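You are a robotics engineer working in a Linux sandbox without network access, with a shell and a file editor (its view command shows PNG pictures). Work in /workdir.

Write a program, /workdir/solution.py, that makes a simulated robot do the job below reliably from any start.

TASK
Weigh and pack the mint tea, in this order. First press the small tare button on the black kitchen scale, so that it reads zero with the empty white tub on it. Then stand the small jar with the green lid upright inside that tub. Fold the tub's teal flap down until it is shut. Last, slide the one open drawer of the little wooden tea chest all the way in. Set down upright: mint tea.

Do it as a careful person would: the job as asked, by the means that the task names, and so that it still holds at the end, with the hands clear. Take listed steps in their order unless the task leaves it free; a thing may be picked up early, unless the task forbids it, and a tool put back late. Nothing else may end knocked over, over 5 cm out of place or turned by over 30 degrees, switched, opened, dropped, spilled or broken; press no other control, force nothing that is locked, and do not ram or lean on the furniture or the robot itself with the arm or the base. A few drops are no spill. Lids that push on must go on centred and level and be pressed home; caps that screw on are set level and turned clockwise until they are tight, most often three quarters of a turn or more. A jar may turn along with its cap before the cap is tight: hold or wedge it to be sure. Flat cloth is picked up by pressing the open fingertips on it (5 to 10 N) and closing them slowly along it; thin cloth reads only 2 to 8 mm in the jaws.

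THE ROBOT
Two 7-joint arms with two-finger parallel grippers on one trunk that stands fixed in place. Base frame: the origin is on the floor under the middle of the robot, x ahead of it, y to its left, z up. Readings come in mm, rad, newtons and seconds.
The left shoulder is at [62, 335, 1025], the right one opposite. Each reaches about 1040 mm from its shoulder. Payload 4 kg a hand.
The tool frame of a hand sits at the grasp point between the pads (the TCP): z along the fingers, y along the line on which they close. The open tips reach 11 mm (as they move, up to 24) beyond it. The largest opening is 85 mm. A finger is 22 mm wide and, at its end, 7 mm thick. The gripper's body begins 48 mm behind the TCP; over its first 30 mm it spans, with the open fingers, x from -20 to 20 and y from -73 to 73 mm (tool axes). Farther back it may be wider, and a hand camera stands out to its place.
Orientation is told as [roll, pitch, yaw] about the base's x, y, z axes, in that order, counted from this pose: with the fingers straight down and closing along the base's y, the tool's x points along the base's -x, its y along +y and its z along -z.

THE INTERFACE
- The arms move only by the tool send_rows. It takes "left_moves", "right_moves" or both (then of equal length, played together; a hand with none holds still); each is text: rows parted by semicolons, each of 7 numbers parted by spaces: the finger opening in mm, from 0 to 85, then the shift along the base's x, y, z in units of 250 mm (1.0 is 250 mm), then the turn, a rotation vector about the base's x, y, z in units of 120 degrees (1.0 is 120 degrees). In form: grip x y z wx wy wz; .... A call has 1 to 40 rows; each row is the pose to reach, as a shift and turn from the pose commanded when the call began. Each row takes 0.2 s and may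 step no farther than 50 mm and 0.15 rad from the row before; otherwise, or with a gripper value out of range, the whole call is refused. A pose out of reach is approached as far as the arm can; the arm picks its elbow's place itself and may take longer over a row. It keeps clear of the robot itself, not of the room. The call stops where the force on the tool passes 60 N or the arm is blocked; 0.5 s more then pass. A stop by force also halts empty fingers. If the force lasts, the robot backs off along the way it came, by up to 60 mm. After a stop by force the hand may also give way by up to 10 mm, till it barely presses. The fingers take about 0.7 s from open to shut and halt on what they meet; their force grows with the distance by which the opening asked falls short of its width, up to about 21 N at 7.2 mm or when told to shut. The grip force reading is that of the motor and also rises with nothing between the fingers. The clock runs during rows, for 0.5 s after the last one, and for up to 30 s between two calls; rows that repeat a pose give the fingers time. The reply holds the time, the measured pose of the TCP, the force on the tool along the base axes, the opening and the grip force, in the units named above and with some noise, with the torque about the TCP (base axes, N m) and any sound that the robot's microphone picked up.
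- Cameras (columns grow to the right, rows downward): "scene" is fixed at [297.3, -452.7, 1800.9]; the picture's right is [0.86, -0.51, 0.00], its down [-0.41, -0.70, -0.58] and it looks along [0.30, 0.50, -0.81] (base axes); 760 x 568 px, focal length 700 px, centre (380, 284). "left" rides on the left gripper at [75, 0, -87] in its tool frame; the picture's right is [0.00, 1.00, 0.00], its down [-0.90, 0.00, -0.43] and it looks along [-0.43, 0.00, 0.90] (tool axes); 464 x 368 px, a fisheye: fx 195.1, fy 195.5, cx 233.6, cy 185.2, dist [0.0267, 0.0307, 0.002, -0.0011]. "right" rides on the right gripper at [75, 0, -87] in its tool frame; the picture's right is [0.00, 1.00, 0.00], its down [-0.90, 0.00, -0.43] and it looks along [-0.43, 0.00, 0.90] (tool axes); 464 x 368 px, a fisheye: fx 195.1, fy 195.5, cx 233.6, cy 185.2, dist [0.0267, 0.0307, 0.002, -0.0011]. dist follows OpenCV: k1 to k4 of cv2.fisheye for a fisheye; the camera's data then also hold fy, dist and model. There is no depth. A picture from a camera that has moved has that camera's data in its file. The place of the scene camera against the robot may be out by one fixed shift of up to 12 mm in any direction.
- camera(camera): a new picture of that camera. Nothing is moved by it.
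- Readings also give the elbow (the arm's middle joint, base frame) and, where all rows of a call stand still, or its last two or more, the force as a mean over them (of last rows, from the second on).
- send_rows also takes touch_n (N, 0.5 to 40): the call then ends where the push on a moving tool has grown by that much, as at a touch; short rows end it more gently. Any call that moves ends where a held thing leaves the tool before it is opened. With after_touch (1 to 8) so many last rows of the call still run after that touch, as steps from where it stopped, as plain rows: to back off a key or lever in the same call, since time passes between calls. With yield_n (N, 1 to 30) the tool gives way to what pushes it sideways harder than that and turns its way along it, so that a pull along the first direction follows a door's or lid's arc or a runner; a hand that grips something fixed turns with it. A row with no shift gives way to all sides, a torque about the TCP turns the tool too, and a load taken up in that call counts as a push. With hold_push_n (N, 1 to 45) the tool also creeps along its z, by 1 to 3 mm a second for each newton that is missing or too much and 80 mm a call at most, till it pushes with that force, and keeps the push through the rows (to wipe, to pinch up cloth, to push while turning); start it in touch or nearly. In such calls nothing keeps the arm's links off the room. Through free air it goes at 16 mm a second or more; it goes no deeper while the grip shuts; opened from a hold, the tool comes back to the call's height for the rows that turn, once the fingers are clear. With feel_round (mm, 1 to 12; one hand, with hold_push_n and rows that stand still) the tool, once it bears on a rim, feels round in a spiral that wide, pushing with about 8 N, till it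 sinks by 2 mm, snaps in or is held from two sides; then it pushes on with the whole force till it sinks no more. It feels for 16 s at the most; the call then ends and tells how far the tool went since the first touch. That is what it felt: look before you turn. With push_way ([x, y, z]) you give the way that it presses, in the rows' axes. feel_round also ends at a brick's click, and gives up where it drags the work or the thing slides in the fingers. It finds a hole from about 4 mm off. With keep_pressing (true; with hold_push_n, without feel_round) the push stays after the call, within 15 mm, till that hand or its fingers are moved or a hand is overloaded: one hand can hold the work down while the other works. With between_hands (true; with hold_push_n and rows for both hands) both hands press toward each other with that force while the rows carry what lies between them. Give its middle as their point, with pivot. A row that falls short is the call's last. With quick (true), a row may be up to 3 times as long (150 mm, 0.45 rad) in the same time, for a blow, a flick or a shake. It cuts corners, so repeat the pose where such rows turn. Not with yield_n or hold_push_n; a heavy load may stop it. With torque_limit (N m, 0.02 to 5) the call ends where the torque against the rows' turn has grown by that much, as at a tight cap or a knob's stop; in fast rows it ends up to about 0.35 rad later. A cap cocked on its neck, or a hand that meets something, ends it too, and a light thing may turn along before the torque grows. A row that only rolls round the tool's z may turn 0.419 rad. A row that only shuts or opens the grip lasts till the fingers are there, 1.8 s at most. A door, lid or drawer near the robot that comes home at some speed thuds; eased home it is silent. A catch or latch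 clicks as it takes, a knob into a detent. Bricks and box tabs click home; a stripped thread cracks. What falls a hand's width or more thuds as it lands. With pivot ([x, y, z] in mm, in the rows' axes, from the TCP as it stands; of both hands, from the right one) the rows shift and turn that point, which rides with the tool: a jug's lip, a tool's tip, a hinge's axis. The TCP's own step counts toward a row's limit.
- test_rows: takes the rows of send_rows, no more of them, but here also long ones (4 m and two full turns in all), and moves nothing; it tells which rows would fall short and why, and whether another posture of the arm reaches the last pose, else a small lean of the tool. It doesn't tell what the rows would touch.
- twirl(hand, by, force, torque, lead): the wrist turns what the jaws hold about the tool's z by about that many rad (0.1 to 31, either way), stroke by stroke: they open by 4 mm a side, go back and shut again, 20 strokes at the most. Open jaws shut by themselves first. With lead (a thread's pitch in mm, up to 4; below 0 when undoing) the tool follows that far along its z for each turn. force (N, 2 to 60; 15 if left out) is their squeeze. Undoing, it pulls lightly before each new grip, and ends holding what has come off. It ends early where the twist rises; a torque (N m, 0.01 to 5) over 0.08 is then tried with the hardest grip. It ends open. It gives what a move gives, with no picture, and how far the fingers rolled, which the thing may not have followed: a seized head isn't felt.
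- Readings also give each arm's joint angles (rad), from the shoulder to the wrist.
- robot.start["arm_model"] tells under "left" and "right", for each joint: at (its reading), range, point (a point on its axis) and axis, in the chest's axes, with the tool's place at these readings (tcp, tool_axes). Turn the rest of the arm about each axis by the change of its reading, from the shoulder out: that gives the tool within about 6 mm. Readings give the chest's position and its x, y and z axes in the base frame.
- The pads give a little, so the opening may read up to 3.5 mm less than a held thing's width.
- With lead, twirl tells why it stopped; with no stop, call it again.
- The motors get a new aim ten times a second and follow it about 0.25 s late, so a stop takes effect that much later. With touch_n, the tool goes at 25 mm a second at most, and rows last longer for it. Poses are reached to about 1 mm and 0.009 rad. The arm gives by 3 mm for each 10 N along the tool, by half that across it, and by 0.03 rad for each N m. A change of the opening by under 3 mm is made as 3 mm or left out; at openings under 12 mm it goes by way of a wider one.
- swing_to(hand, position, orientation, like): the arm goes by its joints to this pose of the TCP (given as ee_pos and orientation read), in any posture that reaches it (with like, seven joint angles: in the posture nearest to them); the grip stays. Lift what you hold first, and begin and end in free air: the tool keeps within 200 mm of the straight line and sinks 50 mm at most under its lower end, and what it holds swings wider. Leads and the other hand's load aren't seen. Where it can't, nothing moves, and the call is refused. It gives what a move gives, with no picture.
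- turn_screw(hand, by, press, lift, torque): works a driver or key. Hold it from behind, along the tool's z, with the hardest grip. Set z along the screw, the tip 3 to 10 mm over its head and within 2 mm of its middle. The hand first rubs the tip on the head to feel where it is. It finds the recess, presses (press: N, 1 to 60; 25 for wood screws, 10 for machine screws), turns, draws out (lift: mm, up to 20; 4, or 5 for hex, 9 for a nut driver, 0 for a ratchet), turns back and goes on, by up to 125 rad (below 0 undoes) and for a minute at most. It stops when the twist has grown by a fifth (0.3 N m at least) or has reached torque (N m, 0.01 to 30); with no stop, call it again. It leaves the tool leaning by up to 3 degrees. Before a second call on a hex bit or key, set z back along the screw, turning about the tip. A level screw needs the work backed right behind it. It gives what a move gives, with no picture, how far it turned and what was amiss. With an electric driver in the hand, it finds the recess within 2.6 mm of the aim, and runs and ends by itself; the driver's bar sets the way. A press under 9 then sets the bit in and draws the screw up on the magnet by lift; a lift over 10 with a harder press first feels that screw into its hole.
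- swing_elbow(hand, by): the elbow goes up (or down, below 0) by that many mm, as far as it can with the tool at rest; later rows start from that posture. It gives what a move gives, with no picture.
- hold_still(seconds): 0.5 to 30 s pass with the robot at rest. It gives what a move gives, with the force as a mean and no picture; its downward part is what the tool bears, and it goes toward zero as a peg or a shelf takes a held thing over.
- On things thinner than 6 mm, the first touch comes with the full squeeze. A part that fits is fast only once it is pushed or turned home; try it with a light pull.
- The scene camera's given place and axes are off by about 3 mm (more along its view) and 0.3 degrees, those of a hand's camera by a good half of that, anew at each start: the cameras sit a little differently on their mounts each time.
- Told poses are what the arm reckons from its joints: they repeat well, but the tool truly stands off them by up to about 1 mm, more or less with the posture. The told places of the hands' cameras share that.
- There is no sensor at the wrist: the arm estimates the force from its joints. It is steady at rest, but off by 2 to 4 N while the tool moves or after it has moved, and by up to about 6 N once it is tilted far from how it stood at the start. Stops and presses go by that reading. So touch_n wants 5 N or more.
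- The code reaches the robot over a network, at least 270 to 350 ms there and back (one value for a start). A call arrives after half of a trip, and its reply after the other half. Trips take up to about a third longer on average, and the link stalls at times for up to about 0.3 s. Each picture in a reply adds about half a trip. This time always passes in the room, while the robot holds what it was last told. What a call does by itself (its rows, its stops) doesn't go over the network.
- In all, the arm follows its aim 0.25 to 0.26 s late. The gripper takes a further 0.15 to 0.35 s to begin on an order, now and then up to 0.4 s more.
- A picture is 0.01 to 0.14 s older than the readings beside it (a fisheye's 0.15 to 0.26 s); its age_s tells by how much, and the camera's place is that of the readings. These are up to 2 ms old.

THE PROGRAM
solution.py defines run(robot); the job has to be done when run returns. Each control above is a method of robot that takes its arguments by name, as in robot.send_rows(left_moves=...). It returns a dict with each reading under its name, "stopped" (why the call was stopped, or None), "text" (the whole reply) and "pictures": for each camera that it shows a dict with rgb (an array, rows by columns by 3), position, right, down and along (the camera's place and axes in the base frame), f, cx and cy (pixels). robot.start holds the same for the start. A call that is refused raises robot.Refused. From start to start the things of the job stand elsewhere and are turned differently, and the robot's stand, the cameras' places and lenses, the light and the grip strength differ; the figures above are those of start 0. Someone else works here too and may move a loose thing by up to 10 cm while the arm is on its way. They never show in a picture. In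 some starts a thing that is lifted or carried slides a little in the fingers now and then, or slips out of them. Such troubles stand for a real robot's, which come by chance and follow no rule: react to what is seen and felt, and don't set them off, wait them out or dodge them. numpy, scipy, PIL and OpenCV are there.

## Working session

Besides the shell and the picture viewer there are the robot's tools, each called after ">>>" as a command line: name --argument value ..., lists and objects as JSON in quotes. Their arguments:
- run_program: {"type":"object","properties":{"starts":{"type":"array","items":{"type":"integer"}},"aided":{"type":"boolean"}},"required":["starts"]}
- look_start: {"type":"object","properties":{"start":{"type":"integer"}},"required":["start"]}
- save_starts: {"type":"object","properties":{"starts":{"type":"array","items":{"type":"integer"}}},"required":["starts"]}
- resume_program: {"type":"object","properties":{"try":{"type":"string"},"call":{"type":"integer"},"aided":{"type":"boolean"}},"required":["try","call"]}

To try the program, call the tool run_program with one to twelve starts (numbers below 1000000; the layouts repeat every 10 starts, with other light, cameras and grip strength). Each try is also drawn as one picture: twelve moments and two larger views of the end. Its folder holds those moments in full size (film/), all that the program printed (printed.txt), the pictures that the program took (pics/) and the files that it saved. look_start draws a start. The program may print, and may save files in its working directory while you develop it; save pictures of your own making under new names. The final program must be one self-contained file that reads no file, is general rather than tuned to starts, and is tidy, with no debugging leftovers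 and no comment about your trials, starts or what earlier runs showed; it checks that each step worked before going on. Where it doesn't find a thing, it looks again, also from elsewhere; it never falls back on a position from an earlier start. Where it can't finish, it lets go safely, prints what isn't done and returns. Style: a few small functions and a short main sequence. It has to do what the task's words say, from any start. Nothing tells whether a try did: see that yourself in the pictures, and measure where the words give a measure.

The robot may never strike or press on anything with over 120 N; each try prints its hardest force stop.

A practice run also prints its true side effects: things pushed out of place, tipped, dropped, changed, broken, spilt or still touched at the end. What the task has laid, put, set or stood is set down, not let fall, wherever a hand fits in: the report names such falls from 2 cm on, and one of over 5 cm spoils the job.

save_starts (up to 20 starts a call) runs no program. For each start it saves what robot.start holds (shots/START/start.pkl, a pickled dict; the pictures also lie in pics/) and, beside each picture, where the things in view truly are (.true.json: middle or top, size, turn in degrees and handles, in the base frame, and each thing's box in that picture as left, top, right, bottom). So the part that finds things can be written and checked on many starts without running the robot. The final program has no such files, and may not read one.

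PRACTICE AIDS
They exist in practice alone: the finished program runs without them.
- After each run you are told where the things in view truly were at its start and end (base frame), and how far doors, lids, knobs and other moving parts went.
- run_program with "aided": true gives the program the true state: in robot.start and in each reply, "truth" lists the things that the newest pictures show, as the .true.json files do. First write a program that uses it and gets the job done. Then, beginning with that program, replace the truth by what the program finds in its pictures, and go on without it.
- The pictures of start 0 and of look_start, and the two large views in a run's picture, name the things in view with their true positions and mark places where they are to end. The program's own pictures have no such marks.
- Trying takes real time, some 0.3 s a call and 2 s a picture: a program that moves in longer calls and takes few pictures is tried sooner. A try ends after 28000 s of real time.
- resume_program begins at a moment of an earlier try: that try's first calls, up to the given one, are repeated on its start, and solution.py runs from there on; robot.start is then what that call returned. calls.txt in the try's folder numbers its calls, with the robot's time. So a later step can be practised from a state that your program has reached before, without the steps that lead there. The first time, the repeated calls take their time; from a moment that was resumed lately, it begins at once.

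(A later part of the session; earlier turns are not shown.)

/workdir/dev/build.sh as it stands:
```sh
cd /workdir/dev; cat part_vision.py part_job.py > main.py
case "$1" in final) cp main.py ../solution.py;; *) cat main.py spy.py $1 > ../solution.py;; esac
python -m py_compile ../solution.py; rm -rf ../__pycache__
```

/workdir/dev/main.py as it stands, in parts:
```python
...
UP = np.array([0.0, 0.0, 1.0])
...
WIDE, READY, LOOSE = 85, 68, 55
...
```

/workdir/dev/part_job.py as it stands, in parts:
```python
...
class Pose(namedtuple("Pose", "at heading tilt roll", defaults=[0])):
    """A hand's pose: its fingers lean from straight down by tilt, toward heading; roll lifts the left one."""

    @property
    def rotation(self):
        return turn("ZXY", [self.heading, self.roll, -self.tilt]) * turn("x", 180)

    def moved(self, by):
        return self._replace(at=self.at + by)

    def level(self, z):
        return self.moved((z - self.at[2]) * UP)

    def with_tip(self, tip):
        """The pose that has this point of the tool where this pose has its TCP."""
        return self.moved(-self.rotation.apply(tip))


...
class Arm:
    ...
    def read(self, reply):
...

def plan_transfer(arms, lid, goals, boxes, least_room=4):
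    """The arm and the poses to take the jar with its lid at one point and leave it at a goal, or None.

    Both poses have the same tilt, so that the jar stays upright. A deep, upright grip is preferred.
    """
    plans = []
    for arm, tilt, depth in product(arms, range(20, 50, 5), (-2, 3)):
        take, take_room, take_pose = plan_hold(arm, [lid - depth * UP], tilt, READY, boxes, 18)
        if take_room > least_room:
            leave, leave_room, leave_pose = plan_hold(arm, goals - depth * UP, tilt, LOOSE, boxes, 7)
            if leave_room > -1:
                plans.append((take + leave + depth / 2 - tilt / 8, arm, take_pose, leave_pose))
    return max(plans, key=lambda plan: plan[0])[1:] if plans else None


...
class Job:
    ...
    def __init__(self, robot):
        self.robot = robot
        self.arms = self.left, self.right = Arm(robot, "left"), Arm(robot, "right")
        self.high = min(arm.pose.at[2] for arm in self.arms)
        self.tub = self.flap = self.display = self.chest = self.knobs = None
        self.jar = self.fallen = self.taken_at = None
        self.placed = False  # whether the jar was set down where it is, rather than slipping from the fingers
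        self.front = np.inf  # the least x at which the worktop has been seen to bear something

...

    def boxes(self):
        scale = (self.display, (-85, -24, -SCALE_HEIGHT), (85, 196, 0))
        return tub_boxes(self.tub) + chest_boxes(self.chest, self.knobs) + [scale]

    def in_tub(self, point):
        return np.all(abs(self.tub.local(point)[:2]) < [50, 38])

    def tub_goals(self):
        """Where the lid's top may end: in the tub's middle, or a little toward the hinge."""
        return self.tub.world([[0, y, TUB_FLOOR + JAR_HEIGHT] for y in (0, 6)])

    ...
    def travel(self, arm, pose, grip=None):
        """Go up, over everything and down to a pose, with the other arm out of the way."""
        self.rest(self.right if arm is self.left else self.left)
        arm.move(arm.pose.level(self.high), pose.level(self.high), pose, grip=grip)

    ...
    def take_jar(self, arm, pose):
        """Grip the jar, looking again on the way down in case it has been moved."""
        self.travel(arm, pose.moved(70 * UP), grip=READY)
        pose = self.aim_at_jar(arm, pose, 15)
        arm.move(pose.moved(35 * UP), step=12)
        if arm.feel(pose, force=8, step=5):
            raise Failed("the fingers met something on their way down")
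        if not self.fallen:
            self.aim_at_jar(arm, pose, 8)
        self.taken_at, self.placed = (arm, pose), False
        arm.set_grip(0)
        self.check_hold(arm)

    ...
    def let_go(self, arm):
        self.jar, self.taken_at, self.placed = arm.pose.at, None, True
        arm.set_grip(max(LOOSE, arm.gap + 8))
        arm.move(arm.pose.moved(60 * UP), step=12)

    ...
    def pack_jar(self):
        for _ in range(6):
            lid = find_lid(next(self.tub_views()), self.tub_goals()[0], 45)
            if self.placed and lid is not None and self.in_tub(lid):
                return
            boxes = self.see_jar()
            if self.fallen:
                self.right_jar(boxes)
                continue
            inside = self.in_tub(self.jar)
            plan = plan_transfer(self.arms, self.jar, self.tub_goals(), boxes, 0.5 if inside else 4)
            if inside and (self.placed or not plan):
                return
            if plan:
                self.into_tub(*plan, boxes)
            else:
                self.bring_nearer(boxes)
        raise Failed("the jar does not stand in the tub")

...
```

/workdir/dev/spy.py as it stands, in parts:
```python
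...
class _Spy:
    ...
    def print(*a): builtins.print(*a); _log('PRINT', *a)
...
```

```bash
cd /workdir/dev; sed -n 304,360p part_job.py; echo ------; cat x_intub.py x_lay.py spy.py
```

```text
        return np.all(abs(self.tub.local(point)[:2]) < [50, 38])

    def tub_goals(self):
        """Where the lid's top may end: in the tub's middle, or a little toward the hinge."""
        return self.tub.world([[0, y, TUB_FLOOR + JAR_HEIGHT] for y in (0, 6)])

    def standing_at(self, point):
        """Where the lid's top is when the jar stands at this spot: in the tub, on the scale or on the worktop."""
        base = SCALE_HEIGHT + TUB_FLOOR if self.in_tub(point) else SCALE_HEIGHT if on_scale(self.display, point) else 0
        return np.array([*point[:2], self.worktop + base + JAR_HEIGHT])

    def lying_at(self, point):
        """Where the jar's middle is when it lies at this spot."""
        return self.standing_at(point) - (JAR_HEIGHT - JAR_WIDTH / 2) * UP

    def free_spots(self, boxes):
        """The best few spots on the worktop in front of the chest: with room round them, and near the scale."""
        front = min(self.front, self.display.origin[0]) + 20
        grid = self.chest.world(list(product(range(-400, -100, 40), range(-120, 121, 40), [0])))
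        spots = sorted(grid[grid[:, 0] > front], key=lambda spot: apart(spot, self.display.origin) / 3
                       - min(clearance([spot + 12 * UP], boxes), 110))
        return np.array(spots[:5])

    # Getting about and looking

    def rest(self, arm):
        pose = Pose(np.array([380, 520 if arm is self.left else -350, self.high]), 0, 25)
        if np.linalg.norm(arm.pose.at - pose.at) > 20:
            arm.move(*arm.up_to(self.high), pose)

    def travel(self, arm, pose, grip=None):
        """Go up, over everything and down to a pose, with the other arm out of the way."""
        self.rest(self.right if arm is self.left else self.left)
        arm.move(arm.pose.level(self.high), pose.level(self.high), pose, grip=grip)

    def look_down(self, at):
        """A picture from above a point, or from as near as an arm gets."""
        arm = self.right if apart(at, self.right.shoulder) < 880 else self.left
        self.travel(arm, Pose(at, bearing(at - arm.shoulder) / 2, 32).level(self.high))
        if arm.gap < WIDE - 5:
            arm.set_grip(WIDE)
        return arm.look()

    def overviews(self):
        """Sets of pictures of the whole worktop, each set from other places."""
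        for left_y, right_y, heading in ((400, -150, 20), (170, -380, 15), (560, 80, 5)):
            places = [(self.left, left_y), (self.right, right_y)]
            for arm, y in sorted(places, key=lambda place: -place[0].sign * place[1]):
                arm.move(*arm.up_to(self.high), Pose(np.array([440, y, self.high]), -arm.sign * heading, 42))
            yield [self.right.look(), self.left.look(), photo(self.robot, "scene")]

    def tub_views(self):
        """Pictures from above, each from another place, in which the tub is found anew."""
        for offset in TUB_VIEWS:
            picture = self.look_down(self.tub.origin + offset)
            found = find_tub([picture], self.tub.origin[2], [self.tub.yaw], (FLAP_OPEN, 50, 0))
            if found:
------

_slips = [0]
def _hook(spy, name, kw, chain):
    if name != 'send_rows' or 'carry' not in chain or _slips[0] >= 1: return None
    key = [k for k in kw if k.endswith('_moves')][0]; rows = kw[key].split(';')
    if len(rows) > 3: return None
    _slips[0] += 1
    _log('PRINT', 'INJECT')
    spy._r.send_rows(**{key: '62 0 0 0 0 0 0'})
    r = spy._r.send_rows(**{key: '0 0 0 0 0 0 0'})
    r['stopped'] = 'the held thing left the tool'
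    return r
def _run(robot):
    job = Job(robot)
    print([job.attempt(*s) for s in ((job.survey, 2), (job.tare, 4), (job.pack_jar, 4))])

def _run(robot):
    job = Job(robot)
    if not (job.attempt(job.survey, 2) and job.attempt(job.tare, 4)): return
    rng = np.random.default_rng(int(robot.start['pictures']['scene']['rgb'].sum() % 100000))
    def lay():
        boxes = job.see_jar(); home = job.jar; spots = job.free_spots(boxes)
        if not job.fallen:
            for arm in job.arms[::-1]:
                _, room, take = plan_hold(arm, [job.jar - 18 * UP], -40, READY, boxes, 20, 120 * arm.sign)
                if room > 8:
                    for yaw in (180, 220, 140):
                        leave = fallen_hold(Frame(spots[1] + 24 * UP, yaw), 180, 50)
                        if room_at(arm, leave, READY, boxes) > 8:
                            job.travel(arm, take.moved(60 * UP), grip=READY); arm.feel(take, 8, 5); arm.set_grip(0); job.check_hold(arm)
                            job.set_down(arm, leave); return
            job.bring_nearer(boxes); raise Failed('again')
    job.attempt(lay, 3)
    def scatter():
        boxes = job.see_jar()
        for _ in range(300):
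            c = job.tub.origin + [rng.uniform(-170, 140), rng.uniform(-10, 260), 0]
            if c[0] < job.chest.origin[0] - 385 or on_scale(job.display, c) and not job.in_tub(c): continue
            bed = Frame(job.lying_at(c), rng.uniform(0, 360))
            if clearance(bed.origin[None] - 12 * UP, boxes) > 70: continue
            for arm in job.arms[::-1]:
                for grip in product((0, 180, 90, 270), (20, 35, 50), (3,)):
                    if room_at(arm, fallen_hold(job.fallen, *grip), READY, boxes) > 5 and room_at(arm, fallen_hold(bed, *grip), LOOSE, boxes) > 3 and clearance(bed.world([[x, 24 * np.cos(a), 24 * np.sin(a)] for x in (-26, 0, 26) for a in np.arange(0, 6.28, .4)]), boxes) > 3:
                        print('LAY', bed.origin.round(), round(bed.yaw))
                        return job.shift_jar(arm, fallen_hold(job.fallen, *grip), fallen_hold(bed, *grip))
    job.attempt(scatter, 2)
    job.jar = job.jar + [*rng.normal(0, 30, 2), 0]
    print('TEST', job.attempt(job.pack_jar, 4))


# ======== development only: logs every call
import time as _time
_run = run
class _Spy:
    def __init__(s, robot): s._r, s.start, s.Refused, s.n, s.pics = robot, robot.start, robot.Refused, 0, 0
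    def __getattr__(s, name):
        def call(**kw):
            import sys
            f = sys._getframe(1); chain = []
            while f and f.f_code.co_name not in ('attempt', 'run'): chain.append(f.f_code.co_name); f = f.f_back
            r = (_hook(s, name, kw, chain) if '_hook' in globals() else None) or getattr(s._r, name)(**kw); s.n += 1
            side = 'left' if 'left_moves' in kw or kw.get('camera') == 'left' else 'right'
            extra = [l.replace('the force on the tool','f')[:130] for l in r['text'].split('\n') if l.startswith(('heard', 'stopped', 'row')) or 'short' in l]
            T = {t['name'].split()[-1]: t for t in r.get('truth', []) if 'top' not in t and t['name'].startswith(('mint', 'dummy'))}
            tr = ' '.join(f"{k}:{[int(x) for x in t['centre']]}{t.get('now', t.get('tilt'))}" for k, t in T.items()) if name == 'camera' else ''
            if name == 'camera':
                s.pics += 1; _log(s.n, 'PIC', s.pics, kw['camera'], '<'.join(c for c in chain if c not in ('photo', 'look', 'call')), tr); return r
            h = Rotation.from_euler('xyz', r[side + '_orientation']) * turn('y', 180); e = h.as_euler('xyz', degrees=True)
            _log(s.n, r['time'], '<'.join(c for c in chain if c not in ('send', 'call')), side[0], r[side + '_ee_pos'], f'h{e[2]:.0f} t{-e[1]:.0f}', 'F', r[side + '_wrist_force'], 'M', r[side + '_torque'][0], 'g', r[side + '_finger_gap'], extra or '', tr, 'q', [round(q, 1) for q in r[side + '_joint angles']])
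            return r
        return call
def _log(*a): open('log.txt', 'a').write(' '.join(str(x) for x in a).replace(', ', ',') + '\n')
def run(robot):
    global print
    import builtins
    def print(*a): builtins.print(*a); _log('PRINT', *a)
    _run(_Spy(robot))
```

```bash
cd /workdir/dev; cat part_vision.py
```

```text
"""Weigh and pack the mint tea: tare the scale, stand the jar in the tub, shut the flap, shut the drawer.

Lengths are in mm and angles in degrees, in the base frame. The hands work leaning, with their
cameras on top, which extends their reach and puts each camera straight above its fingertips.
"""
from collections import namedtuple
from functools import lru_cache
from itertools import combinations, product

import cv2
import numpy as np
from scipy.optimize import least_squares
from scipy.spatial.transform import Rotation

UP = np.array([0.0, 0.0, 1.0])
HUES = {"red": 356, "orange": 26, "yellow": 48, "green": 100, "teal": 178, "purple": 260}

# The build of the things. The tub's frame lies in the middle of its underside, with y toward
# the hinge; the chest's lies on the worktop under the middle knobs, with x into the chest.
SCALE_HEIGHT, BUTTON_HEIGHT, BUTTON_TRAVEL, BUTTON_FROM_DISPLAY = 18, 3, 2, 55
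TUB_FLOOR, HINGE, FLAP_OPEN, FLAP_DOWN = 3, np.array([0.0, 45.0, 63.0]), 105, 25
JAR_HEIGHT, JAR_WIDTH, LID_RADIUS, LID_HEIGHT = 52, 48, 21, 9
KNOBS = {"orange": (102, 114), "teal": (0, 114), "purple": (-102, 114),
         "red": (102, 31), "green": (0, 31), "yellow": (-102, 31)}
KNOB_FACE, DRAWER_SHUT = 8, 2.5
USUAL_WORKTOP = 900  # only starts the fit that measures the height

# The robot: the arm's three lengths; how far its wrist may go from the shoulder, and bend; openings;
# and, in the tool's frame, the middle of the pads and the middle and two edges of the shut fingertips.
UPPER_ARM, FOREARM, HAND, REACH, BEND = 420, 318, 310, 718, 111
WIDE, READY, LOOSE = 85, 68, 55
PADS, FINGERTIP, LOWER_EDGE, UPPER_EDGE = (0, 0, 10), (0, 0, 24), (-11, 0, 24), (9, 0, 24)
HEADROOM = 250  # the hands travel this far above the scale
TUB_VIEWS = [-70, -40, 0], [-120, -70, 0], [-90, 40, 0]  # from over where the tub is looked at


class Failed(Exception):
    """A step of the job cannot be done."""


class Frame(namedtuple("Frame", "origin yaw")):
    """The place of a thing that stands level."""

    def world(self, points):
        return self.origin + turn("z", self.yaw).apply(points)

    def local(self, points):
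        return turn("z", -self.yaw).apply(points - self.origin)


def turn(axes, degrees):
    return Rotation.from_euler(axes, degrees, degrees=True)


def unit(v):
    return v / np.linalg.norm(v, axis=-1, keepdims=True)


def bearing(v):
    return np.degrees(np.arctan2(v[1], v[0]))


def wrap(degrees):
    return (degrees + 180) % 360 - 180


def apart(a, b):
    """The level distance between two points."""
    return np.linalg.norm((a - b)[:2])


# ---------------------------------------------------------------- pictures


class Picture:
    """A white-balanced picture with its camera's geometry."""

    def __init__(self, data):
        self.eye = np.array(data["position"], float)
        self.axes = np.array([data["right"], data["down"], data["along"]], float)
        self.focal = np.array([data["f"], data.get("fy", data["f"])])
        self.centre = np.array([data["cx"], data["cy"]]) - 0.5
        self.dist = data.get("dist")
        sample = data["rgb"].reshape(-1, 3)[::7].astype(float)
        bright = sample.max(1)
        grey = sample[(bright >= np.percentile(bright, 55)) & (np.ptp(sample, axis=1) < 0.3 * bright)]
        self.rgb = (data["rgb"] * 0.7 / np.median(grey, 0)).astype(np.float32)
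        self.hsv = cv2.cvtColor(cv2.GaussianBlur(self.rgb, (0, 0), 0.7), cv2.COLOR_RGB2HSV)

    def lens(self, angle):
        if self.dist is None:
            return np.tan(np.minimum(angle, 1.5))
        return angle * np.polyval([*self.dist[::-1], 1], angle**2)

    def pixels(self, points):
        q = (points - self.eye) @ self.axes.T
        r = np.linalg.norm(q[..., :2], axis=-1, keepdims=True) + 1e-9
        return self.centre + self.focal * q[..., :2] / r * self.lens(np.arctan2(r, q[..., 2:]))

    def rays(self, pixels):
        q = (pixels - self.centre) / self.focal
        r = np.linalg.norm(q, axis=-1, keepdims=True) + 1e-9
        table = np.linspace(0, 1.5, 1500)
        angle = np.interp(r, self.lens(table), table)
        return np.concatenate([q / r * np.sin(angle), np.cos(angle)], -1) @ self.axes

    def at_height(self, rays, z):
        return self.eye + rays * (z - self.eye[2]) / np.minimum(rays[..., 2:], -1e-3)

    def from_above(self, frame, half_x, half_y, step=1.0):
        """The picture redrawn on a frame's level plane, and the point that each pixel shows."""
        x, y = np.meshgrid(np.arange(-half_x, half_x + step, step), np.arange(-half_y, half_y + step, step))
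        points = frame.world(np.c_[x.ravel(), y.ravel(), 0 * x.ravel()]).reshape(*x.shape, 3)
        return cv2.remap(self.rgb, self.pixels(points).astype(np.float32), None, cv2.INTER_LINEAR), points

    def blobs(self, colour, z, smallest, largest):
        """The patches of a colour that would be of this size at height z, largest first."""
        mask = coloured(self.hsv, colour).astype(np.uint8)
        contours, _ = cv2.findContours(mask, cv2.RETR_EXTERNAL, cv2.CHAIN_APPROX_NONE)
        found = []
        for contour in sorted(contours, key=cv2.contourArea, reverse=True):
            rays = self.rays(contour[:, 0])
            middle = self.at_height(unit(rays.mean(0)), z)
            spread = np.linalg.norm(rays - rays.mean(0), axis=1).max() + 0.5 / self.focal[0]
            if len(rays) >= 5 and smallest < 2 * spread * np.linalg.norm(middle - self.eye) < largest:
                found.append(Blob(self, rays, middle))
        return found


class Blob(namedtuple("Blob", "picture outline middle")):
    """A patch of colour: the rays to its outline, and where its middle lies."""

    def misfit(self, solid):
        """How many pixels each point of the outline lies outside that of a convex solid."""
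        ahead = unit(self.outline.mean(0))
        across = unit(np.cross(ahead, self.picture.axes[1]))
        plane = np.array([across, np.cross(ahead, across)]).T
        outline, corners = (d @ plane / np.maximum(d @ ahead, 1e-3)[:, None]
                            for d in (self.outline, solid - self.picture.eye))
        hull = corners[cv2.convexHull(corners.astype(np.float32), returnPoints=False)[:, 0]]
        outward = unit(np.roll(hull, -1, 0) - hull) @ [[0, -1], [1, 0]]
        return (outline @ outward.T - (hull * outward).sum(1)).max(1) * self.picture.focal[0] + 0.5


def photo(robot, camera):
    return Picture(robot.camera(camera=camera)["pictures"][camera])


def coloured(hsv, colour):
    width = 25 if colour in ("green", "teal", "purple") else 10
    return (abs(wrap(hsv[..., 0] - HUES[colour])) < width) & (hsv[..., 1] > 0.33) & (hsv[..., 2] > 0.15)


def fit(blobs, solid, guesses, free):
    """Vary the free numbers of each guess till solid(numbers) matches the blobs.

    Gives the best numbers, and the share of the outlines that they explain.
    """
    def refined(guess):
        numbers = np.array(guess, float)

        def misfit(values):
            numbers[free] = values
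            return np.concatenate([blob.misfit(solid(numbers)) for blob in blobs])

        result = least_squares(misfit, numbers[free], loss="cauchy", f_scale=1.5, max_nfev=60)
        numbers[free] = result.x
        return result.cost, numbers, np.mean(abs(result.fun) < 2)

    return min(map(refined, guesses), key=lambda result: result[0])[1:]


# ---------------------------------------------------------------- finding the things


def flap_points(tub, angle, points):
    """Points of the flap (along the hinge, out from it, off its outer side) at an opening angle."""
    return tub.world(HINGE + turn("x", -angle).apply(np.array(points) * [1, -1, 1]))


def find_tub(pictures, z, yaws, angles):
    """The tub's frame and its flap's angle, from the flap's outline; None if it is not seen.

    The fit starts from each of the yaws and angles. One picture measures the flap's angle;
    two or more take it as given and measure z, the height that the tub stands at.
    """
    slab = list(product((-56, 56), (0, 99.5), (-1.5, 1.5)))
    blobs = [blob for picture in pictures for blob in picture.blobs("teal", z + 95, 70, 260)[:1]]
    if len(blobs) < min(len(pictures), 2):
        return None
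    guesses = []
    for yaw, angle in product(yaws, angles):
        middle = flap_points(Frame(z * UP, yaw), angle, [0, 50, 0])
        seen = blobs[0].picture.at_height(blobs[0].outline.mean(0), middle[2])
        guesses.append([*(seen - middle)[:2], z, yaw, angle])
    free = [True, True, len(pictures) > 1, True, len(pictures) == 1]
    x, explained = fit(blobs, lambda x: flap_points(Frame(x[:3], x[3]), np.clip(x[4], -6, 112), slab), guesses, free)
    return (Frame(x[:3], wrap(x[3])), x[4]) if explained > 0.6 else None


def find_display(picture, tub):
    """The frame of the scale's display, with x along its text and y toward the tub."""
    view, _ = picture.from_above(tub, 200, 200)
    light = cv2.GaussianBlur(view[..., 1], (0, 0), 1)
    found = []
    for level in (0.35, 0.28, 0.45):
        for contour in cv2.findContours((light > level).astype(np.uint8), cv2.RETR_LIST, cv2.CHAIN_APPROX_NONE)[0]:
            box = cv2.boxPoints(cv2.minAreaRect(contour))
            short, long = sorted(np.diff(box[:3], axis=0), key=np.linalg.norm)
            filled = cv2.contourArea(cv2.convexHull(contour)) > 1100
            if filled and abs(np.linalg.norm(long) - 60) < 7 and abs(np.linalg.norm(short) - 24) < 6:
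                found += [Frame(tub.world([*box.mean(0) - 200, 0]), tub.yaw + bearing(long) + half) for half in (0, 180)]
    found = [display for display in found if on_scale(display, tub.origin)]
    return max(found, key=lambda display: contrast(picture, display), default=None)


def contrast(picture, display):
    """How many times lighter a display is than the lightest of the strips along its sides."""
    light = picture.from_above(display, 39, 21)[0][..., 1]
    sides = light[:4], light[-4:], light[:, :4], light[:, -4:]
    return np.percentile(light[11:-11, 11:-11], 75) / (max(map(np.median, sides)) + 0.01)


def on_scale(display, point):
    return np.all(abs(display.local(point)[:2] - [0, 86]) < [85, 110])


def find_button(picture, display):
    """The top of the tare button: the white T to the right of the display."""
    view, points = picture.from_above(Frame(display.world([BUTTON_FROM_DISPLAY, 0, BUTTON_HEIGHT]), display.yaw), 13, 13)
    light = view.mean(-1)
    letter = light > (light.max() + np.median(light)) / 2
    if light.max() < np.median(light) + 0.1 or letter.mean() > 0.25:
        return None
    return (points[letter].min(0) + points[letter].max(0)) / 2


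def reads_zero(picture, display):
    """Whether the display shows just one digit before its unit, and that digit is a ring."""
    light = picture.from_above(display, 28, 9, 0.5)[0].mean(-1)
    paper = np.percentile(light, 80)
    ink = np.clip((paper - light) / (paper - light.min()), 0, 1)
    inked = np.flatnonzero(ink.max(0) > 0.5)
    if not 22 < (inked[-1] - inked[0]) / 2 < 36:
        return False
    digit = ink[:, inked[0]:inked[0] + 21]
    rows = np.flatnonzero(digit.max(1) > 0.5)
    waist = digit[int(rows.mean()) - 3:int(rows.mean()) + 4].max(0)
    return waist[7:14].min() < 0.6 * min(waist[:7].max(), waist[14:].max())


def find_lid(picture, near, within):
    """The middle of the top of the upright jar's lid, seen from above; near tells its rough place."""
    ring = turn("z", np.arange(0, 360, 10)).apply([LID_RADIUS, 0, 0])
    solid = np.vstack([ring, ring - LID_HEIGHT * UP])
    for blob in picture.blobs("green", near[2], 30, 65):
        if apart(blob.middle, near) < within:
            top, explained = fit([blob], lambda x: solid + x, [blob.middle], [True] * 3)
            if explained > 0.8 and abs(top[2] - near[2]) < 30:
                return top
    return None


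def find_fallen(picture, near, within):
    """The frame of the jar on its side, with x toward its lid, seen from above; near tells its rough middle.

    The lid shows as a green band with nothing green round it; the label tells on which side the body lies.
    """
    step, edge = 1.5, 27
    view, points = picture.from_above(Frame(near + 17 * UP, 0), within + 42, within + 42, step)
    red, green, blue = np.moveaxis(view, -1, 0)
    green = np.clip(6 * (green - np.maximum(red, blue)) / (green + 0.1), 0, 1) * (red > 0.95 * blue)
    window = points[:2 * edge + 1, :2 * edge + 1] - points[edge, edge]

    def match(yaw):
        x, y, _ = np.moveaxis(window @ turn("z", yaw).as_matrix(), -1, 0)

        def share(start, end, right, left):
            zone = np.clip(np.minimum.reduce([x - start, end - x, y - right, left - y]) / step + 0.5, 0, 1)
            return cv2.matchTemplate(green, np.float32(zone / zone.sum()), cv2.TM_CCORR)

        lid = np.minimum(share(18, 26, -19, 0), share(18, 26, 0, 19))
        bare = share(11, 16, -16, 16) + share(28, 34, -22, 22) + share(16, 28, 23, 29) + share(16, 28, -29, -23)
        score = lid - bare + np.minimum(share(-24, 9, -25, 25), 0.3)
        return score.max(), yaw, np.unravel_index(score.argmax(), score.shape)

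    score, yaw, (row, column) = max(map(match, range(0, 360, 3)))
    return Frame(points[row + edge, column + edge] - 17 * UP, yaw) if score > 0.7 else None


def find_chest(pictures, worktop):
    """The chest's frame from the knobs of its shut drawers, and how far out each other knob stands."""
    seen = {colour: [blob.middle for picture in pictures for blob in picture.blobs(colour, worktop + z, 9, 32)]
            for colour, (y, z) in KNOBS.items()}

    def matches(chest, reach):
        """Each knob that is seen on its drawer's line, at most this far out."""
        found = {}
        for colour, (y, z) in KNOBS.items():
            for point in seen[colour]:
                x, side = chest.local(point)[:2] - [0, y]
                if -reach < x < 9 and abs(side) < 9:
                    found.setdefault(colour, point)
        return found

    def through(knobs):
        ys = np.array([KNOBS[colour][0] for colour in knobs])
        left, origin = np.polyfit(ys, np.array(list(knobs.values())), 1)
        return Frame(np.array([*origin[:2], worktop]), bearing(left) - 90)

    pairs = [{a: p, b: q} for a, b in combinations(KNOBS, 2) if KNOBS[a][0] != KNOBS[b][0]
             for p, q in product(seen[a], seen[b]) if abs(apart(p, q) - abs(KNOBS[a][0] - KNOBS[b][0])) < 10]
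    shut = max((matches(through(pair), 9) for pair in pairs), key=len, default={})
    if len(shut) < 3:
        return None
    chest = through(shut)
    return chest, {colour: -chest.local(point)[0] for colour, point in matches(chest, 150).items()}
```

```bash
cd /workdir/dev; python - <<'E'
s=open('part_job.py').read()
def rep(a,b):
    global s
    assert s.count(a)==1,(a,s.count(a))
    s=s.replace(a,b)
rep("def plan_transfer(arms, lid, goals, boxes, least_room=4):","def plan_transfer(arms, lid, goals, boxes, opening=READY):")
rep("[lid - depth * UP], tilt, READY, boxes, 18)\n        if take_room > least_room:","[lid - depth * UP], tilt, opening, boxes, 18)\n        if take_room > 4:")
rep("        self.placed = False  # whether the jar was set down where it is, rather than slipping from the fingers\n",
    "        self.settled = False  # whether the jar may stay where it is; one that slipped is to be set down anew\n")
rep("self.taken_at, self.placed = (arm, pose), False","self.taken_at, self.settled = (arm, pose), False")
rep("self.jar, self.taken_at, self.placed = arm.pose.at, None, True","self.jar, self.taken_at, self.settled = arm.pose.at, None, True")
rep("""    def boxes(self):
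""","""    @property
    def opening(self):
        \"\"\"How far apart the fingers go down round the jar.\"\"\"
        return LOOSE if self.in_tub(self.jar) else READY

    def boxes(self):
""")
rep("self.travel(arm, pose.moved(70 * UP), grip=READY)","self.travel(arm, pose.moved(70 * UP), grip=self.opening)")
rep("if self.placed and lid is not None","if self.settled and lid is not None")
rep("""            inside = self.in_tub(self.jar)
            plan = plan_transfer(self.arms, self.jar, self.tub_goals(), boxes, 0.5 if inside else 4)
            if inside and (self.placed or not plan):
                return
""","""            plan = plan_transfer(self.arms, self.jar, self.tub_goals(), boxes, self.opening)
            if self.in_tub(self.jar) and (self.settled or not plan):
                return
            self.settled = True  # unless the fingers get round it
""")
open('part_job.py','w').write(s)
E
bash build.sh x_intub.py; cat sm.sh lg.sh
```

```text
# sm.sh RUN : compact story of the jar
for d in /workdir/runs/$1*; do echo "== $(basename $d)"; python - $d <<'P'
import sys,re
last=None
for l in open(sys.argv[1]+'/log.txt'):
    if l.startswith('PRINT'): print('  ',l.strip()[6:]); continue
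    m=re.search(r'jar:(\[[^]]*\]\d+)',l)
    if m and ('see_jar' in l) and m[1]!=last: print('   jar',m[1]); last=m[1]
    m=re.match(r'(\d+) \S+ set_grip<(take_jar|let_go)\S*<(\w+) (\w \S+ h\S+ t\S+) .* g (\S+)',l)
    if m: print('    ',*m.groups())
    if re.search('reach|blocked|thud|60 N',l): print('   !',l.strip()[:230])
P
done
# lg.sh RUNDIRPREFIX from to
for d in /workdir/runs/$1*; do awk -v a=$2 -v b=$3 '($1+0>=a && $1+0<=b) || ($1=="PRINT" && on){print; on=1; next} {on=0}' $d/log.txt | sed "s/scale:[^]]*]0//; s/drawer:[^]]*]115.0//; s/  */ /g; s/stopped in row \([0-9]*\) ([a-z]* hand): the force on the tool change/touch\1/; s/move<travel/tr/; s/<pack_jar//; s/<<genexpr>//; s/stopped in row \([0-9]*\) ([a-z]* hand): f changed by as much[^]]*/touch\1/" | cut -c1-${4:-170}; done
```

>>> run_program --starts '[60,61,63,64,67]' --aided true

```text
start 60: the program ran to its end; ended at 142 s after 57 calls; force stops 0; side effects: none; picture: runs/042_start60/film.png
truly, at the start (base frame, mm): kitchen scale tare button middle [489.0, -235.0, 959.0], slid to -0.0 (shut 0.0, open 2.0); mint tea jar middle [662.0, 151.0, 966.0], turned -62.0 degrees; dummy keeper tub top [593.0, -180.0, 961.0], turned 0.0 degrees; dummy keeper lid middle [593.0, -122.0, 1071.0], turned to 105.0 degrees (shut 0.0, open 105.0); mint tea drawer middle [846.0, 50.0, 972.0], slid to 115.0 (shut 0.0, open 115.0); dummy keeper tub middle [593.0, -180.0, 988.0], turned 0.0 degrees; kitchen scale middle [575.0, -180.0, 949.0], turned -90.0 degrees
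truly, at the end (base frame, mm): kitchen scale tare button middle [489.0, -235.0, 959.0], slid to -0.0 (shut 0.0, open 2.0); mint tea jar middle [595.0, -171.0, 988.0], turned 3.0 degrees; dummy keeper tub top [594.0, -177.0, 961.0], turned 0.0 degrees; dummy keeper lid middle [594.0, -123.0, 1072.0], turned to 99.6 degrees (shut 0.0, open 105.0); mint tea drawer middle [846.0, 50.0, 972.0], slid to 115.0 (shut 0.0, open 115.0); dummy keeper tub middle [594.0, -177.0, 988.0], turned 0.0 degrees; kitchen scale middle [575.0, -180.0, 949.0], turned -90.0 degrees; used tea mug middle [795.0, -317.0, 986.0], turned -90.0 degrees; used beaker middle [795.0, -450.0, 985.0], turned -90.0 degrees
truly, parts that move: kitchen scale tare button slides from 0 (shut) to 2 (open) mm: -0 at the start, -0 to 1 on the way, -0 at the end; dummy keeper lid turns from 0 (shut) to 105 (open) degrees: 105 at the start, 99.6 to 105 on the way, 99.6 at the end; mint tea drawer slides from 0 (shut) to 115 (open) mm: 115 at the start, 115 to 115 on the way, 115 at the end; baby jar carousel turns from 0 (shut) to 360 (open) degrees: -0 at the start, -0 to -0 on the way, -0 at the end; fennel tea drawer slides from 0 (shut) to 115 (open) mm: 0 at the start, 0 to 0 on the way, 0 at the end; rooibos tea drawer slides from 0 (shut) to 115 (open) mm: 0 at the start, 0 to 0 on the way, 0 at the end; berry tea drawer slides from 0 (shut) to 115 (open) mm: 0 at the start, 0 to 0 on the way, 0 at the end; vegetable top drawer slides from 0 (shut) to 420 (open) mm: 0 at the start, 0 to 0 on the way, 0 at the end
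pack_jar: the jar is not in the fingers
pack_jar: the tub is not where it was
[True, True, True]

start 61: the program ran to its end; ended at 94 s after 39 calls; force stops 0; side effects: none; picture: runs/042_start61/film.png
truly, at the start (base frame, mm): kitchen scale tare button middle [594.0, -127.0, 959.0], slid to -0.0 (shut 0.0, open 2.0); mint tea jar middle [766.0, 144.0, 966.0], turned 147.0 degrees; dummy keeper tub top [698.0, -72.0, 961.0], turned 0.0 degrees; dummy keeper lid middle [698.0, -14.0, 1071.0], turned to 105.0 degrees (shut 0.0, open 105.0); mint tea drawer middle [846.0, 50.0, 972.0], slid to 115.0 (shut 0.0, open 115.0)
truly, at the end (base frame, mm): kitchen scale tare button middle [594.0, -127.0, 959.0], slid to -0.0 (shut 0.0, open 2.0); mint tea jar middle [686.0, -64.0, 988.0], turned -148.0 degrees; dummy keeper tub top [699.0, -71.0, 961.0], turned -1.0 degrees; dummy keeper lid middle [700.0, -15.0, 1071.0], turned to 102.9 degrees (shut 0.0, open 105.0); mint tea drawer middle [846.0, 50.0, 972.0], slid to 115.0 (shut 0.0, open 115.0); dummy keeper tub middle [699.0, -71.0, 988.0], turned -1.0 degrees; kitchen scale middle [680.0, -72.0, 949.0], turned -90.0 degrees; berry tea jar middle [950.0, -52.0, 1062.0], turned -85.0 degrees; berry tea drawer middle [961.0, -52.0, 1055.0], slid to 0.0 (shut 0.0, open 115.0); fennel tea jar middle [950.0, 50.0, 1062.0], turned -105.0 degrees; used tea mug middle [900.0, -209.0, 986.0], turned -90.0 degrees; fennel tea drawer middle [961.0, 50.0, 1055.0], slid to 0.0 (shut 0.0, open 115.0); camomile tea jar middle [950.0, -52.0, 979.0], turned -88.0 degrees; camomile tea drawer middle [961.0, -52.0, 972.0], slid to 0.0 (shut 0.0, open 115.0); rooibos tea jar middle [950.0, 152.0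, 1062.0], turned -98.0 degrees; pine tea chest middle [990.0, 50.0, 1027.0], turned -90.0 degrees
truly, parts that move: kitchen scale tare button slides from 0 (shut) to 2 (open) mm: -0 at the start, -0 to 1.1 on the way, -0 at the end; dummy keeper lid turns from 0 (shut) to 105 (open) degrees: 105 at the start, 102.9 to 105 on the way, 102.9 at the end; mint tea drawer slides from 0 (shut) to 115 (open) mm: 115 at the start, 115 to 115 on the way, 115 at the end; baby jar carousel turns from 0 (shut) to 360 (open) degrees: -0 at the start, -0 to -0 on the way, -0 at the end; berry tea drawer slides from 0 (shut) to 115 (open) mm: 0 at the start, 0 to 0 on the way, 0 at the end; fennel tea drawer slides from 0 (shut) to 115 (open) mm: 0 at the start, 0 to 0 on the way, 0 at the end; camomile tea drawer slides from 0 (shut) to 115 (open) mm: 0 at the start, 0 to 0 on the way, 0 at the end; alarm battery flap turns from 0 (shut) to 150 (open) degrees: 0 at the start, 0 to 0 on the way, 0 at the end
pack_jar: the jar is not in the fingers
[True, True, True]

start 63: the program ran to its end; ended at 134 s after 57 calls; force stops 0; side effects: none; picture: runs/042_start63/film.png
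truly, at the start (base frame, mm): kitchen scale tare button middle [538.0, -185.0, 959.0], slid to -0.0 (shut 0.0, open 2.0); mint tea jar middle [767.0, 3.0, 966.0], turned 67.0 degrees; dummy keeper lid middle [642.0, -72.0, 1071.0], turned to 105.0 degrees (shut 0.0, open 105.0); mint tea drawer middle [846.0, 100.0, 972.0], slid to 115.0 (shut 0.0, open 115.0); dummy keeper tub middle [642.0, -130.0, 988.0], turned 0.0 degrees; kitchen scale middle [624.0, -130.0, 949.0], turned -90.0 degrees
truly, at the end (base frame, mm): kitchen scale tare button middle [538.0, -185.0, 959.0], slid to -0.0 (shut 0.0, open 2.0); mint tea jar middle [639.0, -131.0, 988.0], turned 140.0 degrees; dummy keeper tub top [640.0, -130.0, 961.0], turned 0.0 degrees; dummy keeper lid middle [640.0, -72.0, 1071.0], turned to 104.9 degrees (shut 0.0, open 105.0); mint tea drawer middle [846.0, 100.0, 972.0], slid to 115.0 (shut 0.0, open 115.0); dummy keeper tub middle [640.0, -130.0, 988.0], turned 0.0 degrees; kitchen scale middle [624.0, -130.0, 949.0], turned -90.0 degrees; used tea mug middle [844.0, -267.0, 986.0], turned -90.0 degrees; used beaker middle [844.0, -400.0, 985.0], turned -90.0 degrees; mango baby food middle [716.0, 366.0, 995.0], turned -18.0 degrees; berry tea jar middle [950.0, -2.0, 1062.0], turned -85.0 degrees; baby jar carousel middle [740.0, 440.0, 969.0], turned to -0.0 degrees (shut 0.0, open 360.0)
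truly, parts that move: kitchen scale tare button slides from 0 (shut) to 2 (open) mm: -0 at the start, -0 to 1.3 on the way, -0 at the end; dummy keeper lid turns from 0 (shut) to 105 (open) degrees: 105 at the start, 104.9 to 105 on the way, 104.9 at the end; mint tea drawer slides from 0 (shut) to 115 (open) mm: 115 at the start, 115 to 115 on the way, 115 at the end; baby jar carousel turns from 0 (shut) to 360 (open) degrees: -0 at the start, -0 to -0 on the way, -0 at the end; berry tea drawer slides from 0 (shut) to 115 (open) mm: 0 at the start, 0 to 0 on the way, 0 at the end; fennel tea drawer slides from 0 (shut) to 115 (open) mm: 0 at the start, 0 to 0 on the way, 0 at the end; camomile tea drawer slides from 0 (shut) to 115 (open) mm: 0 at the start, 0 to 0 on the way, 0 at the end; alarm battery flap turns from 0 (shut) to 150 (open) degrees: 0 at the start, 0 to 0 on the way, 0 at the end
pack_jar: the jar is not in the fingers
[True, True, True]

start 64: the program ran to its end; ended at 134 s after 56 calls; force stops 0; side effects: none; picture: runs/042_start64/film.png
truly, at the start (base frame, mm): kitchen scale tare button middle [594.0, -225.0, 959.0], slid to -0.0 (shut 0.0, open 2.0); mint tea jar middle [767.0, 48.0, 966.0], turned 138.0 degrees; dummy keeper tub top [698.0, -170.0, 961.0], turned 0.0 degrees; dummy keeper lid middle [698.0, -112.0, 1071.0], turned to 105.0 degrees (shut 0.0, open 105.0); mint tea drawer middle [846.0, 100.0, 972.0], slid to 115.0 (shut 0.0, open 115.0)
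truly, at the end (base frame, mm): kitchen scale tare button middle [594.0, -225.0, 959.0], slid to -0.0 (shut 0.0, open 2.0); mint tea jar middle [699.0, -166.0, 988.0], turned 171.0 degrees; dummy keeper tub top [699.0, -166.0, 961.0], turned -1.0 degrees; dummy keeper lid middle [699.0, -109.0, 1071.0], turned to 104.2 degrees (shut 0.0, open 105.0); mint tea drawer middle [846.0, 100.0, 972.0], slid to 115.0 (shut 0.0, open 115.0); dummy keeper tub middle [699.0, -166.0, 988.0], turned -1.0 degrees; kitchen scale middle [680.0, -170.0, 949.0], turned -90.0 degrees; used tea mug middle [900.0, -307.0, 986.0], turned -90.0 degrees; berry tea jar middle [950.0, -2.0, 1062.0], turned -85.0 degrees; alarm battery flap middle [1044.0, -160.0, 1220.0], turned to 0.0 degrees (shut 0.0, open 150.0); berry tea drawer middle [961.0, -2.0, 1055.0], slid to 0.0 (shut 0.0, open 115.0); mango baby food middle [716.0, 366.0, 995.0], turned -18.0 degrees; used beaker middle [900.0, -440.0, 985.0], turned -90.0 degrees; baby jar carousel middle [740.0, 440.0, 969.0], turned to -0.0 degrees (shut 0.0, open 360.0); camomile tea jar middle [950.0, -2.0, 979.0], turned -88.0 degrees
truly, parts that move: kitchen scale tare button slides from 0 (shut) to 2 (open) mm: -0 at the start, -0 to 1.5 on the way, -0 at the end; dummy keeper lid turns from 0 (shut) to 105 (open) degrees: 105 at the start, 104.2 to 105 on the way, 104.2 at the end; mint tea drawer slides from 0 (shut) to 115 (open) mm: 115 at the start, 115 to 115 on the way, 115 at the end; baby jar carousel turns from 0 (shut) to 360 (open) degrees: -0 at the start, -0 to -0 on the way, -0 at the end; alarm battery flap turns from 0 (shut) to 150 (open) degrees: 0 at the start, 0 to 0 on the way, 0 at the end; berry tea drawer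 slides from 0 (shut) to 115 (open) mm: 0 at the start, 0 to 0 on the way, 0 at the end; camomile tea drawer slides from 0 (shut) to 115 (open) mm: 0 at the start, 0 to 0 on the way, 0 at the end; fennel tea drawer slides from 0 (shut) to 115 (open) mm: 0 at the start, 0 to 0 on the way, 0 at the end
pack_jar: the jar is not in the fingers
[True, True, True]

start 67: the program ran to its end; ended at 98 s after 39 calls; force stops 0; side effects: none; picture: runs/042_start67/film.png
truly, at the start (base frame, mm): kitchen scale tare button middle [511.0, -185.0, 959.0], slid to -0.0 (shut 0.0, open 2.0); mint tea jar middle [714.0, 127.0, 966.0], turned -178.0 degrees; dummy keeper lid middle [615.0, -72.0, 1071.0], turned to 105.0 degrees (shut 0.0, open 105.0); mint tea drawer middle [846.0, 100.0, 972.0], slid to 115.0 (shut 0.0, open 115.0); dummy keeper tub middle [615.0, -130.0, 988.0], turned 0.0 degrees; kitchen scale middle [597.0, -130.0, 949.0], turned -90.0 degrees
truly, at the end (base frame, mm): kitchen scale tare button middle [511.0, -185.0, 959.0], slid to -0.0 (shut 0.0, open 2.0); mint tea jar middle [608.0, -132.0, 988.0], turned -125.0 degrees; dummy keeper tub top [619.0, -130.0, 961.0], turned 0.0 degrees; dummy keeper lid middle [619.0, -74.0, 1071.0], turned to 102.7 degrees (shut 0.0, open 105.0); mint tea drawer middle [846.0, 100.0, 972.0], slid to 115.0 (shut 0.0, open 115.0); dummy keeper tub middle [619.0, -130.0, 988.0], turned 0.0 degrees; kitchen scale middle [597.0, -130.0, 949.0], turned -90.0 degrees; used tea mug middle [817.0, -267.0, 986.0], turned -90.0 degrees; berry tea jar middle [950.0, -2.0, 1062.0], turned -85.0 degrees; berry tea drawer middle [961.0, -2.0, 1055.0], slid to 0.0 (shut 0.0, open 115.0); used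 beaker middle [817.0, -400.0, 985.0], turned -90.0 degrees; mango baby food middle [716.0, 366.0, 995.0], turned -18.0 degrees; camomile tea jar middle [950.0, -2.0, 979.0], turned -88.0 degrees; baby jar carousel middle [740.0, 440.0, 969.0], turned to -0.0 degrees (shut 0.0, open 360.0); fennel tea jar middle [950.0, 100.0, 1062.0], turned -105.0 degrees; alarm battery flap middle [1044.0, -160.0, 1220.0], turned to 0.0 degrees (shut 0.0, open 150.0)
truly, parts that move: kitchen scale tare button slides from 0 (shut) to 2 (open) mm: -0 at the start, -0 to 1.6 on the way, -0 at the end; dummy keeper lid turns from 0 (shut) to 105 (open) degrees: 105 at the start, 102.7 to 105 on the way, 102.7 at the end; mint tea drawer slides from 0 (shut) to 115 (open) mm: 115 at the start, 115 to 115 on the way, 115 at the end; baby jar carousel turns from 0 (shut) to 360 (open) degrees: -0 at the start, -0 to -0 on the way, -0 at the end; fennel tea drawer slides from 0 (shut) to 115 (open) mm: 0 at the start, 0 to 0 on the way, 0 at the end; berry tea drawer slides from 0 (shut) to 115 (open) mm: 0 at the start, 0 to 0 on the way, 0 at the end; rooibos tea drawer slides from 0 (shut) to 115 (open) mm: 0 at the start, 0 to 0 on the way, 0 at the end; breakfast tea drawer slides from 0 (shut) to 115 (open) mm: 0 at the start, 0 to 0 on the way, 0 at the end
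pack_jar: the jar is not in the fingers
[True, True, True]
```

```bash
cd /workdir/dev; bash sm.sh 042; bash lg.sh 042_start60 28 57 190
```

```text
== 042_start60
   jar [662,151,966]0
     30 take_jar pack_jar r [664.0,152.3,994.3] h10 t25 46.8
   INJECT
   pack_jar: the jar is not in the fingers
   jar [596,-171,988]0
     46 take_jar pack_jar r [596.1,-168.9,1016.1] h90 t30 47.7
   pack_jar: the tub is not where it was
     52 let_go put_back r [595.5,-168.8,1016.1] h90 t30 56.4
   [True,True,True]
== 042_start61
   jar [766,144,966]0
     30 take_jar pack_jar r [766.2,144.3,993.9] h10 t40 46.3
   INJECT
   pack_jar: the jar is not in the fingers
   jar [686,-64,988]0
   [True,True,True]
== 042_start63
   jar [767,3,966]0
     30 take_jar pack_jar r [766.8,1.9,995.1] h-0 t30 47.7
   INJECT
   pack_jar: the jar is not in the fingers
   jar [635,-130,988]0
     46 take_jar pack_jar r [634.4,-129.6,1015.5] h90 t25 48.1
     52 let_go pack_jar r [638.7,-130.4,1015.6] h80 t25 56.8
   [True,True,True]
== 042_start64
   jar [767,48,966]0
     30 take_jar pack_jar r [766.4,49.0,994.6] h30 t30 46.7
   INJECT
   pack_jar: the jar is not in the fingers
   jar [696,-162,988]0
     45 take_jar pack_jar r [697.7,-161.0,1015.7] h90 t25 48.1
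     51 let_go pack_jar r [698.5,-165.5,1015.9] h80 t25 56.7
   [True,True,True]
== 042_start67
   jar [714,127,966]0
     30 take_jar pack_jar r [713.9,127.6,994.6] h10 t30 47.2
   INJECT
   pack_jar: the jar is not in the fingers
   jar [608,-132,988]0
   [True,True,True]
28 71.8 feel<take_jar<into_tub r [664.6,152.3,994.0] h10 t25 F [-0.3,1.8,1.3] M -0.42 g 67.9 q [0.7,1.0,-0.1,0.6,0.4,1.3,-0.7]
29 PIC 11 right aim_at_jar<take_jar<into_tub jar:[662,151,966]0 lid:[593,-122,1071]105.0 tub:[593,-180,988]0
30 74.5 set_grip<take_jar<into_tub r [664.0,152.3,994.3] h10 t25 F [0.2,1.5,0.8] M -0.38 g 46.8 q [0.7,1.0,-0.1,0.6,0.4,1.3,-0.7]
31 83.4 carry<into_tub r [564.4,-180.7,1093.8] h64 t25 F [-1.2,2.6,-2.1] M -0.47 g 46.8 q [0.0,0.3,-0.1,1.4,-0.4,1.2,1.1]
32 85.0 carry<into_tub r [594.9,-180.5,1092.7] h80 t25 F [-1.3,3.6,-2.0] M -0.58 g 46.8 q [-0.0,0.5,-0.1,1.1,-0.4,1.4,1.4]
33 PIC 12 right into_tub jar:[594,-183,1065]0 lid:[593,-122,1071]105.0 tub:[593,-180,988]0
PRINT INJECT
34 89.4 carry<into_tub r [594.5,-180.4,1093.3] h80 t25 F [-1.8,3.8,-0.8] M -0.71 g 0.0 q [-0.0,0.5,-0.1,1.1,-0.4,1.4,1.4]
35 91.3 wait<check_hold<carry<into_tub r [594.6,-180.4,1093.3] h80 t25 F [-1.8,3.8,-0.7] M -0.68 g 0.0 q [-0.0,0.5,-0.1,1.1,-0.4,1.4,1.4]
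PRINT pack_jar: the jar is not in the fingers
36 97.1 tr<look_down<tub_views r [524.4,-220.5,1205.1] h7 t32 F [-1.4,2.1,1.9] M -0.45 g 0.0 q [0.2,0.0,-0.1,1.5,0.1,1.1,-0.2]
37 99.2 set_grip<look_down<tub_views r [524.7,-220.6,1204.8] h7 t32 F [-1.3,2.1,1.9] M -0.45 g 84.9 q [0.2,0.0,-0.1,1.5,0.1,1.1,-0.2]
38 PIC 13 right look_down<tub_views jar:[596,-171,988]0 lid:[594,-123,1072]99.6 tub:[594,-177,988]0
39 101.8 tr<look_down<see_jar r [594.6,-180.2,1204.7] h8 t32 F [0.1,2.5,-0.1] M -0.53 g 84.9 q [0.3,0.2,-0.1,1.3,0.1,1.1,-0.2]
40 PIC 14 right look_down<see_jar jar:[596,-171,988]0 lid:[594,-123,1072]99.6 tub:[594,-177,988]0
41 111.8 tr<take_jar<into_tub r [598.7,-170.5,1085.5] h90 t30 F [0.5,4.3,-1.1] M -0.56 g 54.9 q [-0.2,0.6,-0.3,1.1,-0.4,1.4,1.5]
42 PIC 15 right aim_at_jar<take_jar<into_tub jar:[596,-171,988]0 lid:[594,-123,1072]99.6 tub:[594,-177,988]0
43 113.8 move<take_jar<into_tub r [594.7,-169.1,1050.2] h90 t30 F [-0.7,3.5,-0.5] M -0.54 g 54.9 q [-0.2,0.6,-0.3,1.2,-0.4,1.3,1.6]
44 116.0 feel<take_jar<into_tub r [596.0,-168.8,1015.1] h90 t30 F [-1.8,3.9,-2.4] M -0.48 g 54.9 q [-0.2,0.6,-0.3,1.3,-0.4,1.3,1.6]
45 PIC 16 right aim_at_jar<take_jar<into_tub jar:[596,-171,988]0 lid:[594,-123,1072]99.6 tub:[594,-177,988]0
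46 118.5 set_grip<take_jar<into_tub r [596.1,-168.9,1016.1] h90 t30 F [-1.9,3.9,-2.3] M -0.46 g 47.7 q [-0.2,0.6,-0.3,1.3,-0.4,1.3,1.6]
47 120.8 carry<into_tub r [596.1,-178.3,1093.4] h80 t30 F [-0.8,3.3,-2.8] M -0.36 g 47.7 q [-0.2,0.5,-0.3,1.2,-0.4,1.3,1.4]
48 PIC 17 right into_tub jar:[596,-180,1065]0 lid:[594,-123,1072]99.6 tub:[594,-177,988]0
PRINT pack_jar: the tub is not where it was
49 123.8 carry<set_down<put_back r [595.8,-168.3,1054.5] h90 t30 F [-1.2,3.6,-1.1] M -0.49 g 47.7 q [-0.2,0.6,-0.3,1.2,-0.3,1.3,1.5]
50 125.3 feel<lower_jar<set_down<put_back r [595.7,-169.4,1041.7] h90 t30 F [-1.9,4.6,-1.0] M -0.68 g 47.7 q [-0.2,0.6,-0.3,1.2,-0.3,1.3,1.6]
51 129.6 feel<lower_jar<set_down<put_back r [595.5,-168.8,1016.1] h90 t30 F [-0.9,3.8,-1.0] M -0.54 g 47.7 ["touch17] q [-0.2,0.6,-0.3,1.3,-0.3,1.3,1.6]
52 131.1 set_grip<let_go<set_down<put_back r [595.5,-168.8,1016.1] h90 t30 F [-0.7,3.9,-1.6] M -0.49 g 56.4 q [-0.2,0.6,-0.3,1.3,-0.3,1.3,1.6]
53 132.9 move<let_go<set_down<put_back r [595.2,-169.6,1076.3] h90 t30 F [-0.7,3.6,-1.3] M -0.42 g 56.4 q [-0.2,0.6,-0.3,1.1,-0.3,1.4,1.5]
54 139.2 tr<look_down<tub_views r [525.7,-217.5,1204.9] h7 t32 F [0.4,1.6,0.1] M -0.36 g 56.4 q [0.1,0.0,-0.2,1.5,0.1,1.1,-0.2]
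55 140.8 set_grip<look_down<tub_views r [525.7,-217.1,1205.1] h7 t32 F [0.5,1.7,0.2] M -0.35 g 85.2 q [0.1,0.0,-0.2,1.5,0.1,1.1,-0.2]
56 PIC 18 right look_down<tub_views jar:[595,-171,988]0 lid:[594,-123,1072]99.6 tub:[594,-177,988]0
PRINT [True,True,True]
```

```bash
cd /workdir/dev; cat t6.py | head -30; ls ../runs/042_start60/pics | head -50; python - <<'E'
import cv2,glob
fs=sorted(glob.glob('/workdir/runs/042_start60/pics/*.png'))
print(len(fs), fs[-8:])
E
```

```text
from common import *
def pic(run,n): return sorted(p for p in glob.glob(f'/workdir/runs/{run}/pics/*.png') if '000_' not in p)[n-1]
if __name__=='__main__':
    ims=[];crops=[]
    for run,n,c in (('017_start104',13,[757,-36,964]),('016_start1',13,[668,55,964]),('016_start2',13,[736,44,986]),('016_start9',13,[570,-59,964]),('016_start9',17,[570,-59,964]),('017_start104',17,[757,-36,964])):
        p=loadpic(pic(run,n)); ims.append(p['rgb']); u,v=proj(p,c)[0].astype(int)
        crops.append(cv2.resize(p['rgb'][max(v-35,0):v+35,max(u-35,0):u+35],(232,232),interpolation=cv2.INTER_CUBIC))
    Image.fromarray(np.vstack([grid(ims,3),grid(crops,6)])).save('/workdir/view/a.png')
000_left.json
000_left.png
000_right.json
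000_right.png
000_scene.json
000_scene.png
007_right.json
007_right.png
008_left.json
008_left.png
009_scene.json
009_scene.png
013_right.json
013_right.png
015_right.json
015_right.png
018_right.json
018_right.png
024_right.json
024_right.png
028_right.json
028_right.png
031_right.json
031_right.png
034_right.json
034_right.png
037_right.json
037_right.png
043_right.json
043_right.png
051_right.json
051_right.png
053_right.json
053_right.png
056_right.json
056_right.png
059_right.json
059_right.png
063_right.json
063_right.png
074_right.json
074_right.png
21 ['/workdir/runs/042_start60/pics/037_right.png', '/workdir/runs/042_start60/pics/043_right.png', '/workdir/runs/042_start60/pics/051_right.png', '/workdir/runs/042_start60/pics/053_right.png', '/workdir/runs/042_start60/pics/056_right.png', '/workdir/runs/042_start60/pics/059_right.png', '/workdir/runs/042_start60/pics/063_right.png', '/workdir/runs/042_start60/pics/074_right.png']
```

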